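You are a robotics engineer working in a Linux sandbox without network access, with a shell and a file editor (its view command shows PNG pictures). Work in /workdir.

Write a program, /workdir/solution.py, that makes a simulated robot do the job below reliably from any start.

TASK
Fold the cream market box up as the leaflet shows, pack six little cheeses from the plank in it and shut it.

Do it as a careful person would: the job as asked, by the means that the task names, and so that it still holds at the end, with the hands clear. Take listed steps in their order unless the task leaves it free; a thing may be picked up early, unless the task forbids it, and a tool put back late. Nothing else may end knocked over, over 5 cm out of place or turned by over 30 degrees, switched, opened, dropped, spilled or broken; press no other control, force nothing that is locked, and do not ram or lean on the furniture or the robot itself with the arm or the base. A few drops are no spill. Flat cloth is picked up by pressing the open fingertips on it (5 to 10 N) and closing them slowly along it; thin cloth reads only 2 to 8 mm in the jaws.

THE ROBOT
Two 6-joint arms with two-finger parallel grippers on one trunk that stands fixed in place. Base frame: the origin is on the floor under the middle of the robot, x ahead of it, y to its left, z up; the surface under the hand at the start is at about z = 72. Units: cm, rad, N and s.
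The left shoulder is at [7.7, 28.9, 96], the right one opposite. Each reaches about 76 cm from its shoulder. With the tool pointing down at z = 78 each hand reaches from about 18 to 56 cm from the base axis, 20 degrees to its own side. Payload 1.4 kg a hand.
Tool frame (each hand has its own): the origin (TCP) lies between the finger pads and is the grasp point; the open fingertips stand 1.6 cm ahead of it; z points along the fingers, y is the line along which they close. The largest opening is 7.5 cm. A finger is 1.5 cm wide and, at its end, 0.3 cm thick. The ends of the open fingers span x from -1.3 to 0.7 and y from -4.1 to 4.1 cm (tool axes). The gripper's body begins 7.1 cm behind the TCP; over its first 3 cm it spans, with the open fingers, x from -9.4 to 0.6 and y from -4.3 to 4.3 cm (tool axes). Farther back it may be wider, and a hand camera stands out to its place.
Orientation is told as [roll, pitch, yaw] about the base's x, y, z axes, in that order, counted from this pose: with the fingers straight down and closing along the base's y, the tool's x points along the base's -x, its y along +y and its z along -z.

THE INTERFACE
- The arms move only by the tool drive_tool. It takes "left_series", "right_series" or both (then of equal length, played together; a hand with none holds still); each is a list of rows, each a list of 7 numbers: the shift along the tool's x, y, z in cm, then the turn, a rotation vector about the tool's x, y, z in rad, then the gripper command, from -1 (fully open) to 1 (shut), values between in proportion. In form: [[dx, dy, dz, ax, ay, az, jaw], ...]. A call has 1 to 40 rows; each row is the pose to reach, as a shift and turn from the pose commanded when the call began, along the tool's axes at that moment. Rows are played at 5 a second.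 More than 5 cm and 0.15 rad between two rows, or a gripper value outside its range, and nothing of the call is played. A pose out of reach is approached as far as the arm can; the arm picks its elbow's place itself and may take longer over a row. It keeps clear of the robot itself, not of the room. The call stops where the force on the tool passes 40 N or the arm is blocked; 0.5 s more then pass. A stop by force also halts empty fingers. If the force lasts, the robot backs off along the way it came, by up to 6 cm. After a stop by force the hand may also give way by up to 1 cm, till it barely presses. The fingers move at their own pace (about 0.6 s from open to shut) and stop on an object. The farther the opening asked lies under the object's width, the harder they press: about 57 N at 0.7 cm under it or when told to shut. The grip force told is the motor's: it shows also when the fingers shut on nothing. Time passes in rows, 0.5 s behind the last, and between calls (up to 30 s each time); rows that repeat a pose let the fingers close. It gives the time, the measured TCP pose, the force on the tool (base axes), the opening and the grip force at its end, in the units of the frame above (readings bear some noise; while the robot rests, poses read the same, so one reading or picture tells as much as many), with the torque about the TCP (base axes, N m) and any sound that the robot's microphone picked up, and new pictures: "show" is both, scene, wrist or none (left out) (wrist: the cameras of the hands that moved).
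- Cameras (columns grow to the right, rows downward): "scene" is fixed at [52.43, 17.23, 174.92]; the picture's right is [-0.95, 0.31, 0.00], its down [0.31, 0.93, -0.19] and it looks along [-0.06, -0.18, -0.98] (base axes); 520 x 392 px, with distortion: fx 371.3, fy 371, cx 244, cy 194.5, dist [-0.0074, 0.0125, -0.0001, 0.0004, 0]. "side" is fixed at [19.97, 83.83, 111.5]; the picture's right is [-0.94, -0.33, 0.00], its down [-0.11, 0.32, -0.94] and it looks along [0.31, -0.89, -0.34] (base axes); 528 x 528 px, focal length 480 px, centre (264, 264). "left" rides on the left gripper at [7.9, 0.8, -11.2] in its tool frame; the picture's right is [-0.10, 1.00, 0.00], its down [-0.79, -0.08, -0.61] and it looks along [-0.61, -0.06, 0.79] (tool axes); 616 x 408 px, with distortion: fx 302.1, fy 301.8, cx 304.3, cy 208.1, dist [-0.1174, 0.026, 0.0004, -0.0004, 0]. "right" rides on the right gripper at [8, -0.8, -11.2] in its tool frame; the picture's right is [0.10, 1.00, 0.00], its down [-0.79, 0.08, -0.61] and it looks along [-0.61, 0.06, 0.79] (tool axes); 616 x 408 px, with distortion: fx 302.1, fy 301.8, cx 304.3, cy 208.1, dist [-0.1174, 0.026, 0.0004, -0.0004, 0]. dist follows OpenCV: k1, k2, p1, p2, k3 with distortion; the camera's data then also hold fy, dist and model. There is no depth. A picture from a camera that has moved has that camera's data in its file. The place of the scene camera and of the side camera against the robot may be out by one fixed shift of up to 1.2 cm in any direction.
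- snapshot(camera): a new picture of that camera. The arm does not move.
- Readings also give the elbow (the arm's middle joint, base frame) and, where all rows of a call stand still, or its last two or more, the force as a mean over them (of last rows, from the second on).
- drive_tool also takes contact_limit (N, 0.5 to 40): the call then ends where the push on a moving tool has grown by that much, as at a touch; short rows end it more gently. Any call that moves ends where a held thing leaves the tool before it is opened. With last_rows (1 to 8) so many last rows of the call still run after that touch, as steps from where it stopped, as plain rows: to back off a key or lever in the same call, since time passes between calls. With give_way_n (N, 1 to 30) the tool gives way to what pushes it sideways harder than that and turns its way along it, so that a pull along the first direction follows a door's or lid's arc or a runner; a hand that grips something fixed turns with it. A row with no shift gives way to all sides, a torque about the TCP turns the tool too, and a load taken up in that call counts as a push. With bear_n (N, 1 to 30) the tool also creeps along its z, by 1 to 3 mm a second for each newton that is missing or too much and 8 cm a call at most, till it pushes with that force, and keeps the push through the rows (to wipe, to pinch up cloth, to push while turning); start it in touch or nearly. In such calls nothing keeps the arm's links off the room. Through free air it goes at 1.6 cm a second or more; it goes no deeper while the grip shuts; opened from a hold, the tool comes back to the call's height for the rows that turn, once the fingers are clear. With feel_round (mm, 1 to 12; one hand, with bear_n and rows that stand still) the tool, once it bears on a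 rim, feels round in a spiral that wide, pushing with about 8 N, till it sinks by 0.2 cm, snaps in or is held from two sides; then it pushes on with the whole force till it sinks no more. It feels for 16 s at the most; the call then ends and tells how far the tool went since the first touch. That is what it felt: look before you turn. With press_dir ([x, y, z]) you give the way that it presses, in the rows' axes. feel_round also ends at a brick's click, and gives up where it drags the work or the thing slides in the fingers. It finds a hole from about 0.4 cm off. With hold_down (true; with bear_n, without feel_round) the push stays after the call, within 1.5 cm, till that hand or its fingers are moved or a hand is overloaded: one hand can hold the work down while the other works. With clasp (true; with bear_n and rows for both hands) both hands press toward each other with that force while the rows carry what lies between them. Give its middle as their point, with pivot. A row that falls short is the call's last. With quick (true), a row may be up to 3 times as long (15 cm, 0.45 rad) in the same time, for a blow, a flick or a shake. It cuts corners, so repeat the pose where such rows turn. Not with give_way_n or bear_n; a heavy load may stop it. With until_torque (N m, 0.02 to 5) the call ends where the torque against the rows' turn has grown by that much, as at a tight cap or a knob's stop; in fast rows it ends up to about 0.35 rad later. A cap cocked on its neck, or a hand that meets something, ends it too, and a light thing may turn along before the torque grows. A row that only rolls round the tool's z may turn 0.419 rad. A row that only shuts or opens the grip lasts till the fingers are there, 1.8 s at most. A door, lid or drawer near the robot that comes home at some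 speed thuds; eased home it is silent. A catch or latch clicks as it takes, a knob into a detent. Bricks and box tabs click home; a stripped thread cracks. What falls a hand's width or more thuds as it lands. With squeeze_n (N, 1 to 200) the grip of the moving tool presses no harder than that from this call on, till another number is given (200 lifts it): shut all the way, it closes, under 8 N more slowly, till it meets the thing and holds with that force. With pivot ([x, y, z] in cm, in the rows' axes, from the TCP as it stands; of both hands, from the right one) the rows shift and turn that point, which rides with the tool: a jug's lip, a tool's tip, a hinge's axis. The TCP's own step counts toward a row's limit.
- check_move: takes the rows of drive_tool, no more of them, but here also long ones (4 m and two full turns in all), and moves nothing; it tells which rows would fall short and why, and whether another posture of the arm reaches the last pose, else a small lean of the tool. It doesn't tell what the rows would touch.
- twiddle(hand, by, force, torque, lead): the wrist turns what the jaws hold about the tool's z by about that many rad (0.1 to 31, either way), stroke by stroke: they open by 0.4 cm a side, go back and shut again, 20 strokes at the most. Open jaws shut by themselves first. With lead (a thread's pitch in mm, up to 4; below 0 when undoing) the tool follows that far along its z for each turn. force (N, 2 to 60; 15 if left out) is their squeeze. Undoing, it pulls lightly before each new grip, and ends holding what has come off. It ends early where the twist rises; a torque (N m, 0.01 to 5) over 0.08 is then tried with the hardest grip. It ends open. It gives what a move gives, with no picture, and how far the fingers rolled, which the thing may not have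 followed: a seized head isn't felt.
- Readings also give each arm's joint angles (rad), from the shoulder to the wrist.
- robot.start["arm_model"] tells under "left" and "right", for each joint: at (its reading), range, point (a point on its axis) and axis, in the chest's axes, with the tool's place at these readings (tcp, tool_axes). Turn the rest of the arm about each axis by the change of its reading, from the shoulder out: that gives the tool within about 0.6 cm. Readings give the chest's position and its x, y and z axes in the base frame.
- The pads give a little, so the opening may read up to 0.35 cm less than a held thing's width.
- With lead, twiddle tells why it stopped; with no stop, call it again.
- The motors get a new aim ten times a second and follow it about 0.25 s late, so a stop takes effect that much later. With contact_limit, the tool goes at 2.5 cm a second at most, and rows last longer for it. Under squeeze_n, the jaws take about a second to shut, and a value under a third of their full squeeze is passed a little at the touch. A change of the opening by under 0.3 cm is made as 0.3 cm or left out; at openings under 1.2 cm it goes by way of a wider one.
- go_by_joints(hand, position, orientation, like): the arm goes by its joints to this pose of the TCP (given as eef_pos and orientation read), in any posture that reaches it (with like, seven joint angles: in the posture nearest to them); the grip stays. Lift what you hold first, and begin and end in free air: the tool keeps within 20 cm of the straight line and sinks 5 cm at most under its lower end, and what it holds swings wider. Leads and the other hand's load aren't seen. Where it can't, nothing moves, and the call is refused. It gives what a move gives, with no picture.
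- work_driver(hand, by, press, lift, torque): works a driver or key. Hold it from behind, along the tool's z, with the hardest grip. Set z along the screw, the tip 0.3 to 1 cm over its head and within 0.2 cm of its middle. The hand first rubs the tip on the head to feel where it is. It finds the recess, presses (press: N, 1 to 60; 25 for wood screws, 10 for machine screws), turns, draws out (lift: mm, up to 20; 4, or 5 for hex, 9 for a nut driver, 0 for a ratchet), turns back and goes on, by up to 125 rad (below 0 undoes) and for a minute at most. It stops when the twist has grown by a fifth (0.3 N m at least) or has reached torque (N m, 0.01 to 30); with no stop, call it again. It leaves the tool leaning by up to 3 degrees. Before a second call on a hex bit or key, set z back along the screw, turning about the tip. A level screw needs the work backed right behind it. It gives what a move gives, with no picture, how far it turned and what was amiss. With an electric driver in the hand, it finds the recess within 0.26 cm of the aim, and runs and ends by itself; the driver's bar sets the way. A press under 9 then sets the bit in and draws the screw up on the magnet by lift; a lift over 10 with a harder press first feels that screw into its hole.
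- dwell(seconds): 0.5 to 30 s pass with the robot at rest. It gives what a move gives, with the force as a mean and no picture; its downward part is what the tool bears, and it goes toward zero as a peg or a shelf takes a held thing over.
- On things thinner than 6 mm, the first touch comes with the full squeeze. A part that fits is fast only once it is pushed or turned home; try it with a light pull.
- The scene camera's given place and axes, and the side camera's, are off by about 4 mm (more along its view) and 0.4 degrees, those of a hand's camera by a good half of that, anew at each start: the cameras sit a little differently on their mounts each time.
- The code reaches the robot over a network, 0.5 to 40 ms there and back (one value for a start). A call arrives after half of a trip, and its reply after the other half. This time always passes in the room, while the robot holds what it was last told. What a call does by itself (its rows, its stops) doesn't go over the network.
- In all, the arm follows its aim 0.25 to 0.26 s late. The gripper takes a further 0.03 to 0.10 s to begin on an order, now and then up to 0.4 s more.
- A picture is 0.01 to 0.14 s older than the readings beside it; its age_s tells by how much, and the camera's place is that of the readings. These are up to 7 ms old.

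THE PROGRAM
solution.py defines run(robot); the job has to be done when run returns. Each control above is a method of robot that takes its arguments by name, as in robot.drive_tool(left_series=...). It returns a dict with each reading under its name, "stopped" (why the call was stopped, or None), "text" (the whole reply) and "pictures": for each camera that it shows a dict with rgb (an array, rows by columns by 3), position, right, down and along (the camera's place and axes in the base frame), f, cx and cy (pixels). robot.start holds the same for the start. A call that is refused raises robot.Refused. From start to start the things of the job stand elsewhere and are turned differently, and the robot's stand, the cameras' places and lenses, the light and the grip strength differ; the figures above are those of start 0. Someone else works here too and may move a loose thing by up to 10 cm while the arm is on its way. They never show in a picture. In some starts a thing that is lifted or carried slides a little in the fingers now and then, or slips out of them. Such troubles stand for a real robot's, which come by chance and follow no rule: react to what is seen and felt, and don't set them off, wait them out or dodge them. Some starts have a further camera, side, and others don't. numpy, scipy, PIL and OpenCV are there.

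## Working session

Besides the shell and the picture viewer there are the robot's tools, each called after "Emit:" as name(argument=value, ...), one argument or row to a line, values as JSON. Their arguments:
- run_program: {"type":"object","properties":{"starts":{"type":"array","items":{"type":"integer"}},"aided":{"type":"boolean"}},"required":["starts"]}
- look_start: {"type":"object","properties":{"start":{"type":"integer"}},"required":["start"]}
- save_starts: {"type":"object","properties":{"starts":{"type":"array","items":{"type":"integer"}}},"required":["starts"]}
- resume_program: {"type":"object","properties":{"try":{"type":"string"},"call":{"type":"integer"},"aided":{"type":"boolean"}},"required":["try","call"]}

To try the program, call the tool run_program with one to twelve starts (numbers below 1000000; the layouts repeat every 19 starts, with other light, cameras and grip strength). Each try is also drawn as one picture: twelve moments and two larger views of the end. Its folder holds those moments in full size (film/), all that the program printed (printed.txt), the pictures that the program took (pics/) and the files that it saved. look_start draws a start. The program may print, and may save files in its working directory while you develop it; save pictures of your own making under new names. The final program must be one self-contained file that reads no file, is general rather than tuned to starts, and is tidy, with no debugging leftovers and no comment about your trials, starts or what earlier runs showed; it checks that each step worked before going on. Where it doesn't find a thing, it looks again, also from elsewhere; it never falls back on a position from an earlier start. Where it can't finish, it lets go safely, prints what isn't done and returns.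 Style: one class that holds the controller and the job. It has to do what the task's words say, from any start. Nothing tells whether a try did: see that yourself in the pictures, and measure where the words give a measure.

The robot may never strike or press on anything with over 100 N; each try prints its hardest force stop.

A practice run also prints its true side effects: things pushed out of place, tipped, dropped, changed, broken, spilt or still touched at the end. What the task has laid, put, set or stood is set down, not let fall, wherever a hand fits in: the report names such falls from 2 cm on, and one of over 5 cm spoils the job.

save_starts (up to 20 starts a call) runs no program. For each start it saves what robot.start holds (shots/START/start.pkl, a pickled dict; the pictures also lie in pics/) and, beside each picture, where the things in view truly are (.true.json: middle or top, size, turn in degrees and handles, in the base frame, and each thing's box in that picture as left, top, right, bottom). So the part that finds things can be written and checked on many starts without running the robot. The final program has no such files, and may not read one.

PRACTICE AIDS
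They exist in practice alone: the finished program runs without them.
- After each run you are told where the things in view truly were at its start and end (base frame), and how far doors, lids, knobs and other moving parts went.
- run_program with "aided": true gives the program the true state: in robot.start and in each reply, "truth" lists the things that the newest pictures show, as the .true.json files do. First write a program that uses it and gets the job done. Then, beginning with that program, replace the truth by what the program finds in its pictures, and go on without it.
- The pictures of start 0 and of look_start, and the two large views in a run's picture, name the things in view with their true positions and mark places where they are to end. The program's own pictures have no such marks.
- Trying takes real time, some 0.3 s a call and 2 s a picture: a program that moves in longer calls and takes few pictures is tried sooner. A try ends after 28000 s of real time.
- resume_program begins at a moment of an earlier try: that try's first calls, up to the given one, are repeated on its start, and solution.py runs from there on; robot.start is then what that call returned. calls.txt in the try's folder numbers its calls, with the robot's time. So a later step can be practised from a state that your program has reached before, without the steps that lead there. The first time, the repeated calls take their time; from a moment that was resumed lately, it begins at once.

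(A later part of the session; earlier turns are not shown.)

Emit:
run_program(
  starts=[2,6,7,10,12,14,15,19,21,40],
  aided=true,
)

```text
start 2: the program ran to its end; ended at 753 s after 387 calls; force stops 0; side effects: none; picture: runs/074_start2/film.png
truly, at the start (base frame, cm): cream market box middle [41.8, 14.7, 72.1], turned -87.0 degrees; little cheese middle [38.7, -9.1, 74.2], turned -60.0 degrees; cream market box inside top [42.0, 14.7, 72.3], turned -87.0 degrees; little cheese middle [46.7, -17.6, 74.2], turned 118.0 degrees; little cheese middle [38.5, -17.5, 74.2], turned -6.0 degrees; little cheese middle [46.9, -9.2, 74.2], turned -163.0 degrees; little cheese middle [55.1, -9.4, 74.2], turned -57.0 degrees; little cheese middle [54.9, -17.8, 74.2], turned 65.0 degrees; cream market box front wall middle [32.2, 14.2, 72.1], turned to -0.0 degrees (shut 90.0, open 0.0); cream market box wall top middle [29.4, 14.0, 72.1], turned to 0.0 degrees (shut 90.0, open 0.0); cream market box inner wall middle [26.7, 13.9, 72.1], turned to 0.0 degrees (shut 90.0, open 0.0); cream market box right front ear middle [32.8, 2.1, 72.1], turned to -0.0 degrees (shut 90.0, open 0.0); cream market box right side middle [42.5, 2.6, 72.1], turned to 0.0 degrees (shut 90.0, open 0.0); cream market box left front ear middle [31.4, 26.3, 72.1], turned to -0.0 degrees (shut 90.0, open 0.0); cream market box left side middle [41.2, 26.8, 72.1], turned to -0.0 degrees (shut 90.0, open 0.0); cream market box back wall middle [51.5, 15.2, 72.1], turned to -0.0 degrees (shut 90.0, open 0.0)
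truly, at the end (base frame, cm): cream market box middle [41.6, 7.0, 72.1], turned -69.0 degrees; little cheese middle [45.0, 8.2, 73.5], turned -19.0 degrees; cream market box inside top [41.8, 7.1, 72.3], turned -69.0 degrees; little cheese middle [42.9, 13.7, 73.5], turned -115.0 degrees; little cheese middle [46.6, 3.3, 73.5], turned -10.0 degrees; little cheese middle [38.9, 6.4, 73.5], turned 48.0 degrees; little cheese middle [36.8, 12.1, 73.5], turned 176.0 degrees; little cheese middle [40.9, 0.7, 73.5], turned 125.0 degrees; cream market box right front ear middle [37.6, -1.7, 74.6], turned to 89.6 degrees (shut 90.0, open 0.0); cream market box wall top middle [35.2, 4.6, 77.1], turned to 84.4 degrees (shut 90.0, open 0.0); plank middle [46.8, -13.4, 72.5], turned -91.0 degrees; cream market box right side middle [45.1, -2.0, 74.6], turned to 89.6 degrees (shut 90.0, open 0.0); cream market box right lid wing middle [45.3, -1.4, 75.1], turned to 91.9 degrees (shut 90.0, open 0.0); cream market box front wall middle [34.9, 4.5, 74.6], turned to 89.4 degrees (shut 90.0, open 0.0); cream market box inner wall middle [35.6, 4.7, 74.7], turned to 94.7 degrees (shut 90.0, open 0.0); cream market box lid flap middle [36.0, 4.9, 74.8], turned to 86.3 degrees (shut 90.0, open 0.0)
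truly, parts that move: cream market box front wall turns from 90 (shut) to 0 (open) degrees: -0 at the start, -0 to 90.7 on the way, 89.4 at the end; cream market box wall top turns from 90 (shut) to 0 (open) degrees: 0 at the start, 0 to 97.3 on the way, 84.4 at the end; cream market box inner wall turns from 90 (shut) to 0 (open) degrees: 0 at the start, 0 to 109.3 on the way, 94.7 at the end; cream market box right front ear turns from 90 (shut) to 0 (open) degrees: -0 at the start, -8.6 to 138.3 on the way, 89.6 at the end; cream market box right side turns from 90 (shut) to 0 (open) degrees: 0 at the start, 0 to 140.3 on the way, 89.6 at the end; cream market box left front ear turns from 90 (shut) to 0 (open) degrees: -0 at the start, -10.3 to 139.4 on the way, 89.6 at the end; cream market box left side turns from 90 (shut) to 0 (open) degrees: -0 at the start, -0 to 141.1 on the way, 89.6 at the end; cream market box back wall turns from 90 (shut) to 0 (open) degrees: -0 at the start, -0 to 90.6 on the way, 87.5 at the end
The box is folded, packed and shut.

start 6: the program ran to its end; ended at 743 s after 375 calls; force stops 0; side effects: none; picture: runs/074_start6/film.png
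truly, at the start (base frame, cm): cream market box middle [46.2, 13.8, 72.1], turned -83.0 degrees; little cheese middle [46.6, -9.3, 74.2], turned -166.0 degrees; cream market box inside top [46.3, 13.8, 72.3], turned -83.0 degrees; little cheese middle [54.1, -18.3, 74.2], turned 62.0 degrees; little cheese middle [46.0, -17.7, 74.2], turned 115.0 degrees; little cheese middle [54.8, -9.9, 74.2], turned -60.0 degrees; little cheese middle [38.4, -8.7, 74.2], turned -63.0 degrees; little cheese middle [37.8, -17.1, 74.2], turned -9.0 degrees; cream market box inner wall middle [31.1, 11.9, 72.1], turned to 0.0 degrees (shut 90.0, open 0.0); cream market box wall top middle [33.9, 12.2, 72.1], turned to 0.0 degrees (shut 90.0, open 0.0); cream market box front wall middle [36.6, 12.6, 72.1], turned to -0.0 degrees (shut 90.0, open 0.0); cream market box right front ear middle [38.0, 0.6, 72.1], turned to -0.0 degrees (shut 90.0, open 0.0); plank middle [46.3, -13.5, 72.5], turned -94.0 degrees; cream market box left front ear middle [35.0, 24.6, 72.1], turned to -0.0 degrees (shut 90.0, open 0.0); cream market box right side middle [47.7, 1.8, 72.1], turned to 0.0 degrees (shut 90.0, open 0.0); cream market box left side middle [44.6, 25.8, 72.1], turned to -0.0 degrees (shut 90.0, open 0.0)
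truly, at the end (base frame, cm): cream market box middle [40.6, 7.5, 72.1], turned -67.0 degrees; little cheese middle [43.7, 8.9, 73.5], turned -22.0 degrees; cream market box inside top [40.7, 7.6, 72.3], turned -67.0 degrees; little cheese middle [41.5, 14.2, 73.5], turned -116.0 degrees; little cheese middle [45.6, 4.1, 73.5], turned 44.0 degrees; little cheese middle [37.6, 7.1, 73.5], turned -13.0 degrees; little cheese middle [35.6, 12.2, 73.5], turned 173.0 degrees; little cheese middle [39.8, 1.2, 73.5], turned 121.0 degrees; cream market box right front ear middle [37.0, -1.4, 74.6], turned to 89.6 degrees (shut 90.0, open 0.0); plank middle [46.3, -13.5, 72.5], turned -94.0 degrees; cream market box wall top middle [34.3, 4.8, 77.1], turned to 83.6 degrees (shut 90.0, open 0.0); cream market box right side middle [44.4, -1.4, 74.6], turned to 89.5 degrees (shut 90.0, open 0.0); cream market box right lid wing middle [44.6, -0.7, 75.1], turned to 91.5 degrees (shut 90.0, open 0.0); cream market box front wall middle [34.0, 4.7, 74.6], turned to 89.4 degrees (shut 90.0, open 0.0); cream market box inner wall middle [34.6, 4.9, 74.7], turned to 95.5 degrees (shut 90.0, open 0.0); cream market box lid flap middle [35.1, 5.1, 74.9], turned to 86.7 degrees (shut 90.0, open 0.0)
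truly, parts that move: cream market box inner wall turns from 90 (shut) to 0 (open) degrees: 0 at the start, 0 to 109.1 on the way, 95.5 at the end; cream market box wall top turns from 90 (shut) to 0 (open) degrees: 0 at the start, 0 to 97.3 on the way, 83.6 at the end; cream market box front wall turns from 90 (shut) to 0 (open) degrees: -0 at the start, -0 to 90.6 on the way, 89.4 at the end; cream market box right front ear turns from 90 (shut) to 0 (open) degrees: -0 at the start, -8.1 to 138.7 on the way, 89.6 at the end; cream market box left front ear turns from 90 (shut) to 0 (open) degrees: -0 at the start, -9.6 to 138.7 on the way, 89.6 at the end; cream market box right side turns from 90 (shut) to 0 (open) degrees: 0 at the start, 0 to 140.1 on the way, 89.5 at the end; cream market box left side turns from 90 (shut) to 0 (open) degrees: -0 at the start, -0 to 140.7 on the way, 89.5 at the end; cream market box left back ear turns from 90 (shut) to 0 (open) degrees: 0 at the start, -9.8 to 141.2 on the way, 82.9 at the end
The box is folded, packed and shut.

start 7: the program ran to its end; ended at 751 s after 378 calls; force stops 0; side effects: none; picture: runs/074_start7/film.png
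truly, at the start (base frame, cm): cream market box middle [41.6, 15.3, 72.1], turned -66.0 degrees; little cheese middle [53.2, -9.3, 74.2], turned -56.0 degrees; cream market box inside top [41.8, 15.4, 72.3], turned -66.0 degrees; little cheese middle [36.8, -9.3, 74.2], turned -59.0 degrees; little cheese middle [53.2, -17.7, 74.2], turned 66.0 degrees; little cheese middle [45.0, -17.7, 74.2], turned 120.0 degrees; little cheese middle [45.0, -9.3, 74.2], turned -162.0 degrees; little cheese middle [36.8, -17.7, 74.2], turned -5.0 degrees; cream market box wall top middle [30.2, 10.3, 72.1], turned to 0.0 degrees (shut 90.0, open 0.0); cream market box front wall middle [32.8, 11.4, 72.1], turned to -0.0 degrees (shut 90.0, open 0.0); cream market box inner wall middle [27.7, 9.2, 72.1], turned to 0.0 degrees (shut 90.0, open 0.0); cream market box right front ear middle [37.5, 0.3, 72.1], turned to -0.0 degrees (shut 90.0, open 0.0); cream market box left front ear middle [27.8, 22.5, 72.1], turned to -0.0 degrees (shut 90.0, open 0.0); plank middle [45.0, -13.5, 72.5], turned -90.0 degrees; cream market box right side middle [46.5, 4.2, 72.1], turned to 0.0 degrees (shut 90.0, open 0.0); cream market box left side middle [36.7, 26.4, 72.1], turned to -0.0 degrees (shut 90.0, open 0.0)
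truly, at the end (base frame, cm): cream market box middle [40.6, 7.7, 72.1], turned -67.0 degrees; little cheese middle [43.8, 9.1, 73.5], turned -17.0 degrees; cream market box inside top [40.8, 7.8, 72.3], turned -67.0 degrees; little cheese middle [41.8, 14.6, 73.5], turned -113.0 degrees; little cheese middle [45.7, 4.0, 73.5], turned -8.0 degrees; little cheese middle [37.9, 6.8, 73.5], turned 49.0 degrees; little cheese middle [36.0, 12.5, 73.5], turned 178.0 degrees; little cheese middle [40.0, 1.6, 73.5], turned 130.0 degrees; cream market box right front ear middle [36.9, -1.2, 74.6], turned to 89.6 degrees (shut 90.0, open 0.0); plank middle [45.0, -13.5, 72.5], turned -90.0 degrees; cream market box wall top middle [34.3, 5.1, 77.1], turned to 86.2 degrees (shut 90.0, open 0.0); cream market box right side middle [44.4, -1.2, 74.6], turned to 89.7 degrees (shut 90.0, open 0.0); cream market box right lid wing middle [44.6, -0.6, 75.1], turned to 91.5 degrees (shut 90.0, open 0.0); cream market box front wall middle [34.0, 4.9, 74.6], turned to 89.4 degrees (shut 90.0, open 0.0); cream market box inner wall middle [34.7, 5.2, 74.7], turned to 92.9 degrees (shut 90.0, open 0.0); cream market box lid flap middle [35.1, 5.4, 74.8], turned to 86.1 degrees (shut 90.0, open 0.0)
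truly, parts that move: cream market box wall top turns from 90 (shut) to 0 (open) degrees: 0 at the start, 0 to 97.1 on the way, 86.2 at the end; cream market box front wall turns from 90 (shut) to 0 (open) degrees: -0 at the start, -0.1 to 90.6 on the way, 89.4 at the end; cream market box inner wall turns from 90 (shut) to 0 (open) degrees: 0 at the start, 0 to 109.2 on the way, 92.9 at the end; cream market box right front ear turns from 90 (shut) to 0 (open) degrees: -0 at the start, -7.9 to 139.3 on the way, 89.6 at the end; cream market box left front ear turns from 90 (shut) to 0 (open) degrees: -0 at the start, -9.4 to 139.2 on the way, 89.6 at the end; cream market box right side turns from 90 (shut) to 0 (open) degrees: 0 at the start, 0 to 139.9 on the way, 89.7 at the end; cream market box left side turns from 90 (shut) to 0 (open) degrees: -0 at the start, -0 to 140.7 on the way, 89.7 at the end; cream market box left back ear turns from 90 (shut) to 0 (open) degrees: 0 at the start, -9.7 to 140.8 on the way, 82.3 at the end
The box is folded, packed and shut.

start 10: the program ran to its end; ended at 751 s after 378 calls; force stops 0; side effects: none; picture: runs/074_start10/film.png
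truly, at the start (base frame, cm): cream market box middle [43.0, 12.1, 72.1], turned -76.0 degrees; little cheese middle [42.7, -9.4, 74.2], turned -157.0 degrees; cream market box inside top [43.2, 12.2, 72.3], turned -76.0 degrees; little cheese middle [35.2, -18.4, 74.2], turned -1.0 degrees; little cheese middle [50.9, -8.8, 74.2], turned -52.0 degrees; little cheese middle [51.5, -17.2, 74.2], turned 70.0 degrees; little cheese middle [43.4, -17.8, 74.2], turned 124.0 degrees; little cheese middle [34.6, -10.0, 74.2], turned -55.0 degrees; cream market box wall top middle [31.0, 9.1, 72.1], turned to 0.0 degrees (shut 90.0, open 0.0); cream market box front wall middle [33.7, 9.8, 72.1], turned to -0.0 degrees (shut 90.0, open 0.0); cream market box inner wall middle [28.3, 8.5, 72.1], turned to 0.0 degrees (shut 90.0, open 0.0); plank middle [43.1, -13.6, 72.5], turned -86.0 degrees; cream market box right front ear middle [36.5, -2.0, 72.1], turned to -0.0 degrees (shut 90.0, open 0.0); cream market box left front ear middle [30.7, 21.5, 72.1], turned to -0.0 degrees (shut 90.0, open 0.0); cream market box right side middle [45.9, 0.4, 72.1], turned to 0.0 degrees (shut 90.0, open 0.0); cream market box left side middle [40.1, 23.9, 72.1], turned to -0.0 degrees (shut 90.0, open 0.0)
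truly, at the end (base frame, cm): cream market box middle [40.2, 8.6, 72.1], turned -66.0 degrees; little cheese middle [43.1, 10.2, 73.5], turned -13.0 degrees; cream market box inside top [40.3, 8.7, 72.3], turned -66.0 degrees; little cheese middle [40.8, 15.5, 73.5], turned -110.0 degrees; little cheese middle [45.2, 5.3, 73.5], turned -1.0 degrees; little cheese middle [37.4, 7.8, 73.5], turned 55.0 degrees; little cheese middle [35.1, 13.6, 73.5], turned -176.0 degrees; little cheese middle [39.8, 2.6, 73.5], turned 132.0 degrees; cream market box right front ear middle [36.7, -0.3, 74.6], turned to 89.6 degrees (shut 90.0, open 0.0); plank middle [43.1, -13.6, 72.5], turned -86.0 degrees; cream market box wall top middle [33.9, 5.8, 77.1], turned to 83.1 degrees (shut 90.0, open 0.0); cream market box right side middle [44.1, -0.2, 74.6], turned to 89.6 degrees (shut 90.0, open 0.0); cream market box right lid wing middle [44.3, 0.5, 75.1], turned to 92.1 degrees (shut 90.0, open 0.0); cream market box front wall middle [33.6, 5.7, 74.6], turned to 89.5 degrees (shut 90.0, open 0.0); cream market box inner wall middle [34.3, 6.0, 74.7], turned to 96.0 degrees (shut 90.0, open 0.0); cream market box lid flap middle [34.7, 6.2, 74.8], turned to 86.3 degrees (shut 90.0, open 0.0)
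truly, parts that move: cream market box wall top turns from 90 (shut) to 0 (open) degrees: 0 at the start, 0 to 97.4 on the way, 83.1 at the end; cream market box front wall turns from 90 (shut) to 0 (open) degrees: -0 at the start, -0 to 90.6 on the way, 89.5 at the end; cream market box inner wall turns from 90 (shut) to 0 (open) degrees: 0 at the start, 0 to 109.9 on the way, 96 at the end; cream market box right front ear turns from 90 (shut) to 0 (open) degrees: -0 at the start, -8.6 to 139.6 on the way, 89.6 at the end; cream market box left front ear turns from 90 (shut) to 0 (open) degrees: -0 at the start, -8.7 to 139 on the way, 89.6 at the end; cream market box right side turns from 90 (shut) to 0 (open) degrees: 0 at the start, 0 to 140.3 on the way, 89.6 at the end; cream market box left side turns from 90 (shut) to 0 (open) degrees: -0 at the start, -0 to 140.4 on the way, 89.6 at the end; cream market box left back ear turns from 90 (shut) to 0 (open) degrees: 0 at the start, -9 to 140.5 on the way, 82.8 at the end
The box is folded, packed and shut.

start 12: the program ran to its end; ended at 734 s after 368 calls; force stops 0; side effects: none; picture: runs/074_start12/film.png
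truly, at the start (base frame, cm): cream market box middle [43.2, 17.0, 72.1], turned -113.0 degrees; little cheese middle [51.8, -19.2, 74.2], turned 55.0 degrees; cream market box inside top [43.4, 16.9, 72.3], turned -113.0 degrees; little cheese middle [35.7, -16.2, 74.2], turned -15.0 degrees; little cheese middle [37.2, -7.9, 74.2], turned -70.0 degrees; little cheese middle [43.7, -17.7, 74.2], turned 109.0 degrees; little cheese middle [53.3, -10.9, 74.2], turned -67.0 degrees; little cheese middle [45.2, -9.4, 74.2], turned -172.0 degrees; plank middle [44.5, -13.5, 72.5], turned -100.0 degrees; cream market box right front ear middle [29.5, 9.7, 72.1], turned to -0.0 degrees (shut 90.0, open 0.0); cream market box right back ear middle [47.2, 2.1, 72.1], turned to 0.0 degrees (shut 90.0, open 0.0); cream market box front wall middle [34.4, 20.8, 72.1], turned to -0.0 degrees (shut 90.0, open 0.0); cream market box right side middle [38.4, 5.8, 72.1], turned to 0.0 degrees (shut 90.0, open 0.0); cream market box wall top middle [31.8, 21.9, 72.1], turned to 0.0 degrees (shut 90.0, open 0.0); cream market box inner wall middle [29.3, 23.0, 72.1], turned to 0.0 degrees (shut 90.0, open 0.0); cream market box right lid wing middle [56.3, -0.7, 72.1], turned to 0.0 degrees (shut 90.0, open 0.0)
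truly, at the end (base frame, cm): cream market box middle [39.5, 8.4, 72.1], turned -66.0 degrees; little cheese middle [42.7, 9.9, 73.5], turned -9.0 degrees; cream market box inside top [39.6, 8.4, 72.3], turned -66.0 degrees; little cheese middle [40.3, 15.2, 73.5], turned -122.0 degrees; little cheese middle [44.6, 5.1, 73.5], turned 39.0 degrees; little cheese middle [36.8, 7.3, 73.5], turned -11.0 degrees; little cheese middle [34.5, 13.1, 73.5], turned 169.0 degrees; little cheese middle [39.2, 2.2, 73.5], turned 120.0 degrees; cream market box right front ear middle [35.9, -0.6, 74.6], turned to 89.6 degrees (shut 90.0, open 0.0); plank middle [44.5, -13.6, 72.5], turned -100.0 degrees; cream market box wall top middle [33.2, 5.6, 77.1], turned to 84.1 degrees (shut 90.0, open 0.0); cream market box right side middle [43.4, -0.5, 74.6], turned to 89.5 degrees (shut 90.0, open 0.0); cream market box right lid wing middle [43.5, 0.1, 75.2], turned to 91.6 degrees (shut 90.0, open 0.0); cream market box left lid wing middle [36.2, 16.9, 75.2], turned to 92.0 degrees (shut 90.0, open 0.0); cream market box left side middle [35.6, 17.2, 74.6], turned to 89.5 degrees (shut 90.0, open 0.0); cream market box front wall middle [32.9, 5.5, 74.6], turned to 89.4 degrees (shut 90.0, open 0.0)
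truly, parts that move: cream market box right front ear turns from 90 (shut) to 0 (open) degrees: -0 at the start, -9.1 to 138.6 on the way, 89.6 at the end; cream market box right back ear turns from 90 (shut) to 0 (open) degrees: 0 at the start, -9.4 to 139 on the way, 82.5 at the end; cream market box front wall turns from 90 (shut) to 0 (open) degrees: -0 at the start, -0 to 90.7 on the way, 89.4 at the end; cream market box right side turns from 90 (shut) to 0 (open) degrees: 0 at the start, 0 to 140.6 on the way, 89.5 at the end; cream market box wall top turns from 90 (shut) to 0 (open) degrees: 0 at the start, 0 to 97.5 on the way, 84.1 at the end; cream market box inner wall turns from 90 (shut) to 0 (open) degrees: 0 at the start, 0 to 109.2 on the way, 95 at the end; cream market box right lid wing turns from 90 (shut) to 0 (open) degrees: 0 at the start, 0 to 153.7 on the way, 91.6 at the end; cream market box left front ear turns from 90 (shut) to 0 (open) degrees: -0 at the start, -8.8 to 137.4 on the way, 89.6 at the end
The box is folded, packed and shut.

start 14: the program ran to its end; ended at 755 s after 388 calls; force stops 0; side effects: none; picture: runs/074_start14/film.png
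truly, at the start (base frame, cm): cream market box middle [45.7, 16.7, 72.1], turned -60.0 degrees; little cheese middle [53.2, -17.7, 74.2], turned 66.0 degrees; cream market box inside top [45.9, 16.8, 72.3], turned -60.0 degrees; little cheese middle [36.8, -17.7, 74.2], turned -5.0 degrees; little cheese middle [45.0, -17.7, 74.2], turned 120.0 degrees; little cheese middle [36.8, -9.3, 74.2], turned -59.0 degrees; little cheese middle [45.0, -9.3, 74.2], turned -162.0 degrees; little cheese middle [53.2, -9.3, 74.2], turned -56.0 degrees; cream market box inner wall middle [32.6, 9.1, 72.1], turned to 0.0 degrees (shut 90.0, open 0.0); cream market box wall top middle [35.0, 10.4, 72.1], turned to 0.0 degrees (shut 90.0, open 0.0); cream market box front wall middle [37.4, 11.8, 72.1], turned to -0.0 degrees (shut 90.0, open 0.0); cream market box right front ear middle [43.4, 1.3, 72.1], turned to -0.0 degrees (shut 90.0, open 0.0); cream market box left front ear middle [31.2, 22.2, 72.1], turned to -0.0 degrees (shut 90.0, open 0.0); plank middle [45.0, -13.5, 72.5], turned -90.0 degrees; cream market box right side middle [51.8, 6.2, 72.1], turned to 0.0 degrees (shut 90.0, open 0.0); cream market box left side middle [39.6, 27.2, 72.1], turned to -0.0 degrees (shut 90.0, open 0.0)
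truly, at the end (base frame, cm): cream market box middle [39.8, 8.8, 72.1], turned -66.0 degrees; little cheese middle [43.0, 9.9, 73.5], turned -16.0 degrees; cream market box inside top [39.9, 8.8, 72.3], turned -66.0 degrees; little cheese middle [40.6, 15.2, 73.5], turned -111.0 degrees; little cheese middle [44.7, 5.1, 73.5], turned 46.0 degrees; little cheese middle [37.0, 7.7, 73.5], turned -4.0 degrees; little cheese middle [34.6, 13.1, 73.5], turned 178.0 degrees; little cheese middle [39.2, 2.3, 73.5], turned 126.0 degrees; cream market box right front ear middle [36.3, -0.2, 74.6], turned to 89.6 degrees (shut 90.0, open 0.0); plank middle [45.0, -13.5, 72.5], turned -90.0 degrees; cream market box wall top middle [33.5, 6.0, 77.1], turned to 84.3 degrees (shut 90.0, open 0.0); cream market box right side middle [43.7, 0.0, 74.6], turned to 89.6 degrees (shut 90.0, open 0.0); cream market box right lid wing middle [43.9, 0.5, 75.1], turned to 89.6 degrees (shut 90.0, open 0.0); cream market box front wall middle [33.2, 5.8, 74.6], turned to 89.4 degrees (shut 90.0, open 0.0); cream market box inner wall middle [33.9, 6.1, 74.7], turned to 94.8 degrees (shut 90.0, open 0.0); cream market box lid flap middle [34.3, 6.3, 74.9], turned to 86.7 degrees (shut 90.0, open 0.0)
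truly, parts that move: cream market box inner wall turns from 90 (shut) to 0 (open) degrees: 0 at the start, 0 to 110.9 on the way, 94.8 at the end; cream market box wall top turns from 90 (shut) to 0 (open) degrees: 0 at the start, 0 to 97.4 on the way, 84.3 at the end; cream market box front wall turns from 90 (shut) to 0 (open) degrees: -0 at the start, -0 to 90.6 on the way, 89.4 at the end; cream market box right front ear turns from 90 (shut) to 0 (open) degrees: -0 at the start, -7 to 138.9 on the way, 89.6 at the end; cream market box left front ear turns from 90 (shut) to 0 (open) degrees: -0 at the start, -9.7 to 138.5 on the way, 89.6 at the end; cream market box right side turns from 90 (shut) to 0 (open) degrees: 0 at the start, 0 to 139.6 on the way, 89.6 at the end; cream market box left side turns from 90 (shut) to 0 (open) degrees: -0 at the start, -0 to 140.8 on the way, 89.6 at the end; cream market box left back ear turns from 90 (shut) to 0 (open) degrees: 0 at the start, -10 to 141.1 on the way, 82.7 at the end
Failed to pack the cheeses: stopped in row 7 (right hand): the held thing left the tool; the commanded pose is now the measured one.
The box is folded, packed and shut.

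start 15: the program ran to its end; ended at 752 s after 378 calls; force stops 0; side effects: none; picture: runs/074_start15/film.png
truly, at the start (base frame, cm): cream market box middle [48.2, 17.1, 72.1], turned -74.0 degrees; little cheese middle [50.9, -9.5, 74.2], turned -58.0 degrees; cream market box inside top [48.3, 17.1, 72.3], turned -74.0 degrees; little cheese middle [34.5, -9.0, 74.2], turned -61.0 degrees; little cheese middle [42.5, -17.7, 74.2], turned 118.0 degrees; little cheese middle [34.3, -17.4, 74.2], turned -6.0 degrees; little cheese middle [50.7, -17.9, 74.2], turned 64.0 degrees; little cheese middle [42.7, -9.3, 74.2], turned -163.0 degrees; cream market box inner wall middle [33.6, 12.9, 72.1], turned to 0.0 degrees (shut 90.0, open 0.0); cream market box wall top middle [36.3, 13.6, 72.1], turned to 0.0 degrees (shut 90.0, open 0.0); cream market box front wall middle [38.9, 14.4, 72.1], turned to -0.0 degrees (shut 90.0, open 0.0); cream market box right front ear middle [42.2, 2.7, 72.1], turned to -0.0 degrees (shut 90.0, open 0.0); plank middle [42.6, -13.5, 72.5], turned -92.0 degrees; cream market box left front ear middle [35.5, 26.0, 72.1], turned to -0.0 degrees (shut 90.0, open 0.0); cream market box right side middle [51.5, 5.4, 72.1], turned to 0.0 degrees (shut 90.0, open 0.0); cream market box left side middle [44.8, 28.7, 72.1], turned to -0.0 degrees (shut 90.0, open 0.0)
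truly, at the end (base frame, cm): cream market box middle [41.4, 7.9, 72.1], turned -67.0 degrees; little cheese middle [44.9, 9.3, 73.5], turned -19.0 degrees; cream market box inside top [41.6, 8.0, 72.3], turned -67.0 degrees; little cheese middle [42.6, 14.5, 73.5], turned -117.0 degrees; little cheese middle [46.8, 4.6, 73.5], turned -13.0 degrees; little cheese middle [38.8, 6.8, 73.5], turned 47.0 degrees; little cheese middle [36.7, 12.5, 73.5], turned 175.0 degrees; little cheese middle [41.1, 1.8, 73.5], turned 125.0 degrees; plank middle [42.6, -13.5, 72.5], turned -92.0 degrees; cream market box right front ear middle [37.8, -1.0, 74.6], turned to 89.6 degrees (shut 90.0, open 0.0); cream market box wall top middle [35.1, 5.2, 77.1], turned to 85.0 degrees (shut 90.0, open 0.0); cream market box right side middle [45.3, -1.0, 74.6], turned to 89.7 degrees (shut 90.0, open 0.0); cream market box right lid wing middle [45.4, -0.3, 75.1], turned to 92.1 degrees (shut 90.0, open 0.0); cream market box front wall middle [34.8, 5.1, 74.6], turned to 89.4 degrees (shut 90.0, open 0.0); cream market box inner wall middle [35.5, 5.3, 74.7], turned to 94.1 degrees (shut 90.0, open 0.0); cream market box lid flap middle [35.9, 5.5, 74.8], turned to 86.2 degrees (shut 90.0, open 0.0)
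truly, parts that move: cream market box inner wall turns from 90 (shut) to 0 (open) degrees: 0 at the start, 0 to 109.4 on the way, 94.1 at the end; cream market box wall top turns from 90 (shut) to 0 (open) degrees: 0 at the start, 0 to 97 on the way, 85 at the end; cream market box front wall turns from 90 (shut) to 0 (open) degrees: -0 at the start, -0 to 90.6 on the way, 89.4 at the end; cream market box right front ear turns from 90 (shut) to 0 (open) degrees: -0 at the start, -9.1 to 138.9 on the way, 89.6 at the end; cream market box left front ear turns from 90 (shut) to 0 (open) degrees: -0 at the start, -9.1 to 138.8 on the way, 89.6 at the end; cream market box right side turns from 90 (shut) to 0 (open) degrees: 0 at the start, 0 to 140.5 on the way, 89.7 at the end; cream market box left side turns from 90 (shut) to 0 (open) degrees: -0 at the start, -0 to 140.5 on the way, 89.7 at the end; cream market box left back ear turns from 90 (shut) to 0 (open) degrees: 0 at the start, -9.4 to 141.2 on the way, 82.4 at the end
The box is folded, packed and shut.

start 19: the program ran to its end; ended at 741 s after 375 calls; force stops 0; side effects: none; picture: runs/074_start19/film.png
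truly, at the start (base frame, cm): cream market box middle [41.6, 13.0, 72.1], turned -88.0 degrees; little cheese middle [45.0, -17.7, 74.2], turned 120.0 degrees; cream market box inside top [41.8, 13.0, 72.3], turned -88.0 degrees; little cheese middle [36.8, -17.7, 74.2], turned -5.0 degrees; little cheese middle [36.8, -9.3, 74.2], turned -59.0 degrees; little cheese middle [53.2, -17.7, 74.2], turned 66.0 degrees; little cheese middle [45.0, -9.3, 74.2], turned -162.0 degrees; little cheese middle [53.2, -9.3, 74.2], turned -56.0 degrees; cream market box inner wall middle [26.5, 12.4, 72.1], turned to 0.0 degrees (shut 90.0, open 0.0); cream market box wall top middle [29.2, 12.5, 72.1], turned to 0.0 degrees (shut 90.0, open 0.0); cream market box front wall middle [32.0, 12.6, 72.1], turned to -0.0 degrees (shut 90.0, open 0.0); plank middle [45.0, -13.5, 72.5], turned -90.0 degrees; cream market box right front ear middle [32.4, 0.5, 72.1], turned to -0.0 degrees (shut 90.0, open 0.0); cream market box left front ear middle [31.4, 24.7, 72.1], turned to -0.0 degrees (shut 90.0, open 0.0); cream market box right side middle [42.1, 0.9, 72.1], turned to 0.0 degrees (shut 90.0, open 0.0); cream market box left side middle [41.2, 25.1, 72.1], turned to -0.0 degrees (shut 90.0, open 0.0)
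truly, at the end (base frame, cm): cream market box middle [40.7, 8.5, 72.1], turned -66.0 degrees; little cheese middle [44.0, 9.7, 73.5], turned -16.0 degrees; cream market box inside top [40.8, 8.5, 72.3], turned -66.0 degrees; little cheese middle [41.5, 15.2, 73.5], turned -111.0 degrees; little cheese middle [46.0, 5.0, 73.5], turned -6.0 degrees; little cheese middle [38.2, 7.5, 73.5], turned 51.0 degrees; little cheese middle [35.9, 13.2, 73.5], turned 179.0 degrees; little cheese middle [40.2, 2.3, 73.5], turned 118.0 degrees; cream market box right front ear middle [37.3, -0.5, 74.6], turned to 89.6 degrees (shut 90.0, open 0.0); plank middle [45.0, -13.5, 72.5], turned -90.0 degrees; cream market box wall top middle [34.5, 5.6, 77.1], turned to 83.6 degrees (shut 90.0, open 0.0); cream market box right side middle [44.7, -0.3, 74.6], turned to 89.6 degrees (shut 90.0, open 0.0); cream market box right lid wing middle [44.9, 0.3, 75.1], turned to 91.8 degrees (shut 90.0, open 0.0); cream market box front wall middle [34.2, 5.5, 74.6], turned to 89.4 degrees (shut 90.0, open 0.0); cream market box inner wall middle [34.8, 5.8, 74.7], turned to 95.5 degrees (shut 90.0, open 0.0); cream market box lid flap middle [35.2, 6.0, 74.9], turned to 86.5 degrees (shut 90.0, open 0.0)
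truly, parts that move: cream market box inner wall turns from 90 (shut) to 0 (open) degrees: 0 at the start, 0 to 110 on the way, 95.5 at the end; cream market box wall top turns from 90 (shut) to 0 (open) degrees: 0 at the start, 0 to 97.2 on the way, 83.6 at the end; cream market box front wall turns from 90 (shut) to 0 (open) degrees: -0 at the start, -0 to 90.6 on the way, 89.4 at the end; cream market box right front ear turns from 90 (shut) to 0 (open) degrees: -0 at the start, -9.9 to 139.9 on the way, 89.6 at the end; cream market box left front ear turns from 90 (shut) to 0 (open) degrees: -0 at the start, -8.1 to 138.1 on the way, 89.6 at the end; cream market box right side turns from 90 (shut) to 0 (open) degrees: 0 at the start, 0 to 140.9 on the way, 89.6 at the end; cream market box left side turns from 90 (shut) to 0 (open) degrees: -0 at the start, -0 to 140.1 on the way, 89.6 at the end; cream market box left back ear turns from 90 (shut) to 0 (open) degrees: 0 at the start, -8.4 to 140.7 on the way, 82.5 at the end
The box is folded, packed and shut.

start 21: the program ran to its end; ended at 726 s after 368 calls; force stops 0; side effects: none; picture: runs/074_start21/film.png
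truly, at the start (base frame, cm): cream market box middle [41.8, 14.7, 72.1], turned -87.0 degrees; little cheese middle [38.7, -9.1, 74.2], turned -60.0 degrees; cream market box inside top [42.0, 14.7, 72.3], turned -87.0 degrees; little cheese middle [46.7, -17.6, 74.2], turned 118.0 degrees; little cheese middle [38.5, -17.5, 74.2], turned -6.0 degrees; little cheese middle [46.9, -9.2, 74.2], turned -163.0 degrees; little cheese middle [55.1, -9.4, 74.2], turned -57.0 degrees; little cheese middle [54.9, -17.8, 74.2], turned 65.0 degrees; cream market box front wall middle [32.2, 14.2, 72.1], turned to -0.0 degrees (shut 90.0, open 0.0); cream market box wall top middle [29.4, 14.0, 72.1], turned to 0.0 degrees (shut 90.0, open 0.0); cream market box inner wall middle [26.7, 13.9, 72.1], turned to 0.0 degrees (shut 90.0, open 0.0); cream market box right front ear middle [32.8, 2.1, 72.1], turned to -0.0 degrees (shut 90.0, open 0.0); cream market box right side middle [42.5, 2.6, 72.1], turned to 0.0 degrees (shut 90.0, open 0.0); cream market box left front ear middle [31.4, 26.3, 72.1], turned to -0.0 degrees (shut 90.0, open 0.0); cream market box left side middle [41.2, 26.8, 72.1], turned to -0.0 degrees (shut 90.0, open 0.0); cream market box back wall middle [51.5, 15.2, 72.1], turned to -0.0 degrees (shut 90.0, open 0.0)
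truly, at the end (base frame, cm): cream market box middle [41.4, 7.0, 72.1], turned -69.0 degrees; little cheese middle [44.5, 8.2, 73.5], turned -17.0 degrees; cream market box inside top [41.6, 7.0, 72.3], turned -69.0 degrees; little cheese middle [42.4, 13.5, 73.5], turned -114.0 degrees; little cheese middle [46.2, 3.4, 73.5], turned -8.0 degrees; little cheese middle [38.3, 6.5, 73.5], turned 48.0 degrees; little cheese middle [36.5, 12.0, 73.5], turned 176.0 degrees; little cheese middle [40.7, 0.9, 73.5], turned 125.0 degrees; cream market box right front ear middle [37.4, -1.8, 74.6], turned to 89.6 degrees (shut 90.0, open 0.0); cream market box wall top middle [35.0, 4.5, 77.1], turned to 84.8 degrees (shut 90.0, open 0.0); plank middle [46.8, -13.5, 72.5], turned -91.0 degrees; cream market box right side middle [44.9, -2.1, 74.6], turned to 89.6 degrees (shut 90.0, open 0.0); cream market box right lid wing middle [45.1, -1.4, 75.1], turned to 91.5 degrees (shut 90.0, open 0.0); cream market box front wall middle [34.7, 4.4, 74.6], turned to 89.4 degrees (shut 90.0, open 0.0); cream market box inner wall middle [35.4, 4.6, 74.7], turned to 94.4 degrees (shut 90.0, open 0.0); cream market box lid flap middle [35.8, 4.8, 74.8], turned to 86.3 degrees (shut 90.0, open 0.0)
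truly, parts that move: cream market box front wall turns from 90 (shut) to 0 (open) degrees: -0 at the start, -0.1 to 90.6 on the way, 89.4 at the end; cream market box wall top turns from 90 (shut) to 0 (open) degrees: 0 at the start, 0 to 97.3 on the way, 84.8 at the end; cream market box inner wall turns from 90 (shut) to 0 (open) degrees: 0 at the start, 0 to 109.5 on the way, 94.4 at the end; cream market box right front ear turns from 90 (shut) to 0 (open) degrees: -0 at the start, -8 to 138 on the way, 89.6 at the end; cream market box right side turns from 90 (shut) to 0 (open) degrees: 0 at the start, 0 to 140 on the way, 89.6 at the end; cream market box left front ear turns from 90 (shut) to 0 (open) degrees: -0 at the start, -10.2 to 139 on the way, 89.6 at the end; cream market box left side turns from 90 (shut) to 0 (open) degrees: -0 at the start, -0 to 141 on the way, 89.6 at the end; cream market box back wall turns from 90 (shut) to 0 (open) degrees: -0 at the start, -0.7 to 90.5 on the way, 87.5 at the end
The box is folded, packed and shut.

start 40: the program ran to its end; ended at 753 s after 385 calls; force stops 0; side effects: none; picture: runs/074_start40/film.png
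truly, at the start (base frame, cm): cream market box middle [41.8, 14.7, 72.1], turned -87.0 degrees; little cheese middle [38.7, -9.1, 74.2], turned -60.0 degrees; cream market box inside top [42.0, 14.7, 72.3], turned -87.0 degrees; little cheese middle [46.7, -17.6, 74.2], turned 118.0 degrees; little cheese middle [38.5, -17.5, 74.2], turned -6.0 degrees; little cheese middle [46.9, -9.2, 74.2], turned -163.0 degrees; little cheese middle [55.1, -9.4, 74.2], turned -57.0 degrees; little cheese middle [54.9, -17.8, 74.2], turned 65.0 degrees; cream market box front wall middle [32.2, 14.2, 72.1], turned to -0.0 degrees (shut 90.0, open 0.0); cream market box wall top middle [29.4, 14.0, 72.1], turned to 0.0 degrees (shut 90.0, open 0.0); cream market box inner wall middle [26.7, 13.9, 72.1], turned to 0.0 degrees (shut 90.0, open 0.0); cream market box left front ear middle [31.4, 26.3, 72.1], turned to -0.0 degrees (shut 90.0, open 0.0); cream market box left side middle [41.2, 26.8, 72.1], turned to -0.0 degrees (shut 90.0, open 0.0); cream market box right front ear middle [32.8, 2.1, 72.1], turned to -0.0 degrees (shut 90.0, open 0.0); cream market box right side middle [42.5, 2.6, 72.1], turned to 0.0 degrees (shut 90.0, open 0.0); cream market box back wall middle [51.5, 15.2, 72.1], turned to -0.0 degrees (shut 90.0, open 0.0)
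truly, at the end (base frame, cm): cream market box middle [41.5, 7.4, 72.1], turned -69.0 degrees; little cheese middle [44.6, 8.8, 73.5], turned -112.0 degrees; cream market box inside top [41.7, 7.5, 72.3], turned -69.0 degrees; little cheese middle [42.4, 14.2, 73.5], turned -13.0 degrees; little cheese middle [46.3, 4.0, 73.5], turned -6.0 degrees; little cheese middle [38.5, 7.0, 73.5], turned 53.0 degrees; little cheese middle [36.6, 12.4, 73.5], turned 177.0 degrees; little cheese middle [40.9, 1.4, 73.5], turned 122.0 degrees; cream market box right front ear middle [37.6, -1.4, 74.6], turned to 89.6 degrees (shut 90.0, open 0.0); plank middle [46.8, -13.4, 72.5], turned -91.0 degrees; cream market box wall top middle [35.1, 4.9, 77.1], turned to 83.8 degrees (shut 90.0, open 0.0); cream market box right side middle [45.0, -1.6, 74.6], turned to 89.6 degrees (shut 90.0, open 0.0); cream market box right lid wing middle [45.3, -1.0, 75.1], turned to 91.6 degrees (shut 90.0, open 0.0); cream market box front wall middle [34.8, 4.8, 74.6], turned to 89.4 degrees (shut 90.0, open 0.0); cream market box left lid wing middle [38.6, 16.1, 75.1], turned to 91.1 degrees (shut 90.0, open 0.0); cream market box left side middle [38.0, 16.4, 74.6], turned to 89.6 degrees (shut 90.0, open 0.0)
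truly, parts that move: cream market box front wall turns from 90 (shut) to 0 (open) degrees: -0 at the start, -0 to 90.7 on the way, 89.4 at the end; cream market box wall top turns from 90 (shut) to 0 (open) degrees: 0 at the start, 0 to 97 on the way, 83.8 at the end; cream market box inner wall turns from 90 (shut) to 0 (open) degrees: 0 at the start, 0 to 109.3 on the way, 95.3 at the end; cream market box left front ear turns from 90 (shut) to 0 (open) degrees: -0 at the start, -9.7 to 138.8 on the way, 89.6 at the end; cream market box left side turns from 90 (shut) to 0 (open) degrees: -0 at the start, -0 to 140.8 on the way, 89.6 at the end; cream market box right front ear turns from 90 (shut) to 0 (open) degrees: -0 at the start, -8.2 to 138.3 on the way, 89.6 at the end; cream market box right side turns from 90 (shut) to 0 (open) degrees: 0 at the start, 0 to 140.1 on the way, 89.6 at the end; cream market box back wall turns from 90 (shut) to 0 (open) degrees: -0 at the start, -0 to 90.5 on the way, 87.5 at the end
The box is folded, packed and shut.
```

```bash
cd /workdir && mkdir -p old/v74 && cp p_*.py dev.py old/v74/; for d in runs/074_*; do echo $d; grep -E "FAILED|!!s|!!still|cheese none" $d/log.txt | cut -c1-250; tail -3 $d/log.txt | cut -c1-200; done; grep -B8 -A16 "FAILED" runs/074_start14/log.txt | cut -c1-220
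```

```text
runs/074_start10
378   look survey+3 0.99/560 moved(0.2 -0.2 0.4) B(0.1 1.2)+1  
  packed loose 0 true (3.3 0.4) (3.2 6.1) (3.4 -5.0) (-2.9 0.3) (-2.8 6.6) (-2.7 -5.4)
END real 1457 robot 751 11:26:29
runs/074_start12
368   look survey+3 0.99/560 moved(0.2 -0.1 0.2) B(-0.8 0.5)-0  
  packed loose 0 true (3.5 0) (3.5 5.9) (3.3 -5.1) (-2.9 0.1) (-2.6 6.3) (-2.8 -5.5)
END real 1438 robot 734 11:26:10
runs/074_start14
324 put_cheese+8 r(1.9 -20.2 7.2) d(4.8 -4.2 -0.3) F(1 0 -1) w2.23 B(-0.7 1.0)+2  !!stopped in row 7 (right hand): the held thing left the tool; the commanded pose is now the measured one
FAILED pack the cheeses stopped in row 7 (right hand): the held thing left the tool; the commanded pose is now the measured one
388   look survey+3 0.97/597 moved(0 -0.1 0.1) B(-0.3 1.4)+1  
  packed loose 0 true (3.4 -0.2) (3.2 5.6) (3.1 -5.3) (-3.0 0.1) (-3.1 6.0) (-3.1 -5.8)
END real 1472 robot 755 11:25:58
runs/074_start15
248 take_cheese+15 r(-3.3 -18.0 7.3) d(-0.1 0 -0.2) F(-2 -2 0) w3.56 B(0.8 0.1)+1  !!stopped in row 5 (right hand): the held thing left the tool; the commanded pose is now the measured one
378   look survey+3 0.96/544 moved(0.2 0.1 0.3) B(0.8 0)+0  
  packed loose 0 true (3.8 -0.1) (3.7 5.6) (3.7 -5.1) (-2.8 0) (-2.5 6.1) (-2.7 -5.5)
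END real 1437 robot 752 11:25:44
runs/074_start19
  cheese none
375   look survey+3 0.97/530 moved(0.1 -0.3 0) B(0.7 0.9)+1  
  packed loose 0 true (3.5 -0.2) (3.4 5.8) (3.5 -5.3) (-2.7 0.1) (-2.5 6.2) (-2.9 -5.5)
END real 1448 robot 740 11:25:58
runs/074_start2
387   look survey+3 0.98/585 moved(0.2 0 0.4) B(0.7 -0.6)-1  
  packed loose 0 true (3.6 -0.2) (3.7 5.7) (3.2 -5.3) (-2.7 0.5) (-2.5 6.5) (-3.0 -5.6)
END real 1479 robot 752 11:26:28
runs/074_start21
368   look survey+3 0.98/543 moved(0.3 0 0.2) B(0.7 -0.6)-1  
  packed loose 0 true (3.3 -0.1) (3.4 5.6) (3.1 -5.2) (-3.1 0.7) (-2.6 6.5) (-3.0 -5.4)
END real 1440 robot 726 11:25:26
runs/074_start40
330 take_cheese+15 r(12.1 -28.2 7.1) d(-0.2 -0.1 -0.4) F(-4 1 1) w2.06 B(0.9 -0.5)-1  !!stopped in row 5 (right hand): the held thing left the tool; the commanded pose is now the measured one
385   look survey+3 0.98/583 moved(0.2 0 0.2) B(0.7 -0.6)-2  
  packed loose 0 true (3.4 0.1) (3.5 5.9) (3.1 -5.0) (-2.9 0.8) (-2.6 6.5) (-2.9 -5.3)
END real 1442 robot 753 11:25:27
runs/074_start6
  cheese none
375   look survey+3 0.98/580 moved(0.2 0 0.1) B(0.3 -0.1)+0  
  packed loose 0 true (3.4 0.1) (3.4 5.8) (3.3 -5.1) (-2.9 0.8) (-2.8 6.3) (-3.2 -5.5)
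END real 1446 robot 743 11:25:30
runs/074_start7
323 take_cheese+15 r(13.1 -30.0 7.3) d(-0.1 0.2 -0.2) F(0 0 1) w1.92 B(-0.1 0.3)+1  !!stopped in row 5 (right hand): the held thing left the tool; the commanded pose is now the measured one
378   look survey+3 0.96/596 moved(0 0 0.3) B(0.3 0.5)+1  
  packed loose 0 true (3.5 0.1) (3.7 5.9) (3.3 -5.4) (-2.8 0.2) (-2.4 6.2) (-2.9 -5.4)
END real 1447 robot 751 11:25:56
317 take_cheese+6 r(15.4 -30.8 9.2) d(0 -0.1 0.2) F(3 0 -1) B(-0.7 1.0)+2  
  cheese (53.0 -19.3 73.0) shift (-0.4 -0.2 0) true(0.2 1.6 0)
319 take_cheese+6 r(15.0 -30.9 6.8) d(0 -0.1 0.3) F(0 0 0) B(-0.7 1.0)+2  
  cheese (53.0 -19.5 73.0) shift (0 -0.2 0) true(0.2 1.8 0)
321 take_cheese+12 r(15.0 -31.0 1.6) d(0.1 0 0.3) F(-1 -1 0) B(-0.7 1.0)+2  
322 take_cheese+13 r(14.9 -30.9 1.4) d(0 0.1 0.1) F(0 0 0) w5.06 B(-0.7 1.0)+2  
323 take_cheese+15 r(14.6 -31.0 6.9) d(-0.4 0.1 -0.6) F(0 0 -1) w4.99 B(-0.7 1.0)+2  
324 put_cheese+8 r(1.9 -20.2 7.2) d(4.8 -4.2 -0.3) F(1 0 -1) w2.23 B(-0.7 1.0)+2  !!stopped in row 7 (right hand): the held thing left the tool; the commanded pose is now the measured one
FAILED pack the cheeses stopped in row 7 (right hand): the held thing left the tool; the commanded pose is now the measured one
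326 let_go+6 l(6.9 32.0 25.8) d(0.1 -0.1 -0.1) F(-1 -1 -2) B(-0.7 1.0)+2  
327 let_go+11 l(7.0 32.0 25.8) d(0.1 0 0) F(0 0 1) B(-0.7 1.0)+2  
328 let_go+6 r(1.7 -22.2 10.3) d(-0.2 0.1 -0.4) F(0 0 0) B(-0.7 1.0)+2  
329 let_go+11 r(3.5 -21.7 17.5) d(-0.2 0 -0.4) F(1 0 0) B(-0.7 1.0)+2  
330 survey+2 l(4.1 27.6 19.0) d(0.1 0 0) F(0 -1 1) r(-4.9 -22.6 18.8) d(0.2 0 -0.2) F(0 0 -1) B(-0.7 1.0)+2  
333   look survey+3 0.98/605 moved(0 0 0.2) B(-0.7 0.9)+2  
334 park+1 l(6.9 31.9 21.9) d(0.1 -0.2 -0.1) F(-1 -1 -1) B(-0.7 0.9)+2  
335 pack+7 r(-5.6 -40.9 18.0) d(0 -0.1 0) F(0 1 0) B(-0.7 0.9)+2  
336   look pack+8 0.97/324 moved(0 0 -0.2) B(-0.7 1.0)+2  
  packed (3.3 5.6) (-3.0 6.0) (2.7 -5.4) (3.5 -0.1) (-2.8 0) loose 1 true (3.4 -0.1) (3.1 5.6) (2.7 -5.3) (-2.8 0) (-3.2 5.8)
337 take_cheese+6 r(8.7 -26.0 9.1) d(-0.2 -0.2 0.1) F(-2 0 0) B(-0.7 1.0)+2  
  cheese (45.9 -15.7 73.0) shift (-0.3 -0.5 0) true(0.1 1.4 0)
339 take_cheese+6 r(8.5 -26.3 6.7) d(-0.1 0 0.2) F(0 1 0) B(-0.7 1.0)+2  
  cheese (45.9 -15.9 73.0) shift (0 -0.2 0) true(0.1 1.6 0)
341 take_cheese+12 r(8.5 -26.5 1.6) d(0 0 0.3) F(-2 -1 1) B(-0.7 1.0)+2  
342 take_cheese+13 r(8.5 -26.4 1.5) d(0 0.1 0.2) F(-1 1 1) w4.97 B(-0.7 1.0)+2  
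```

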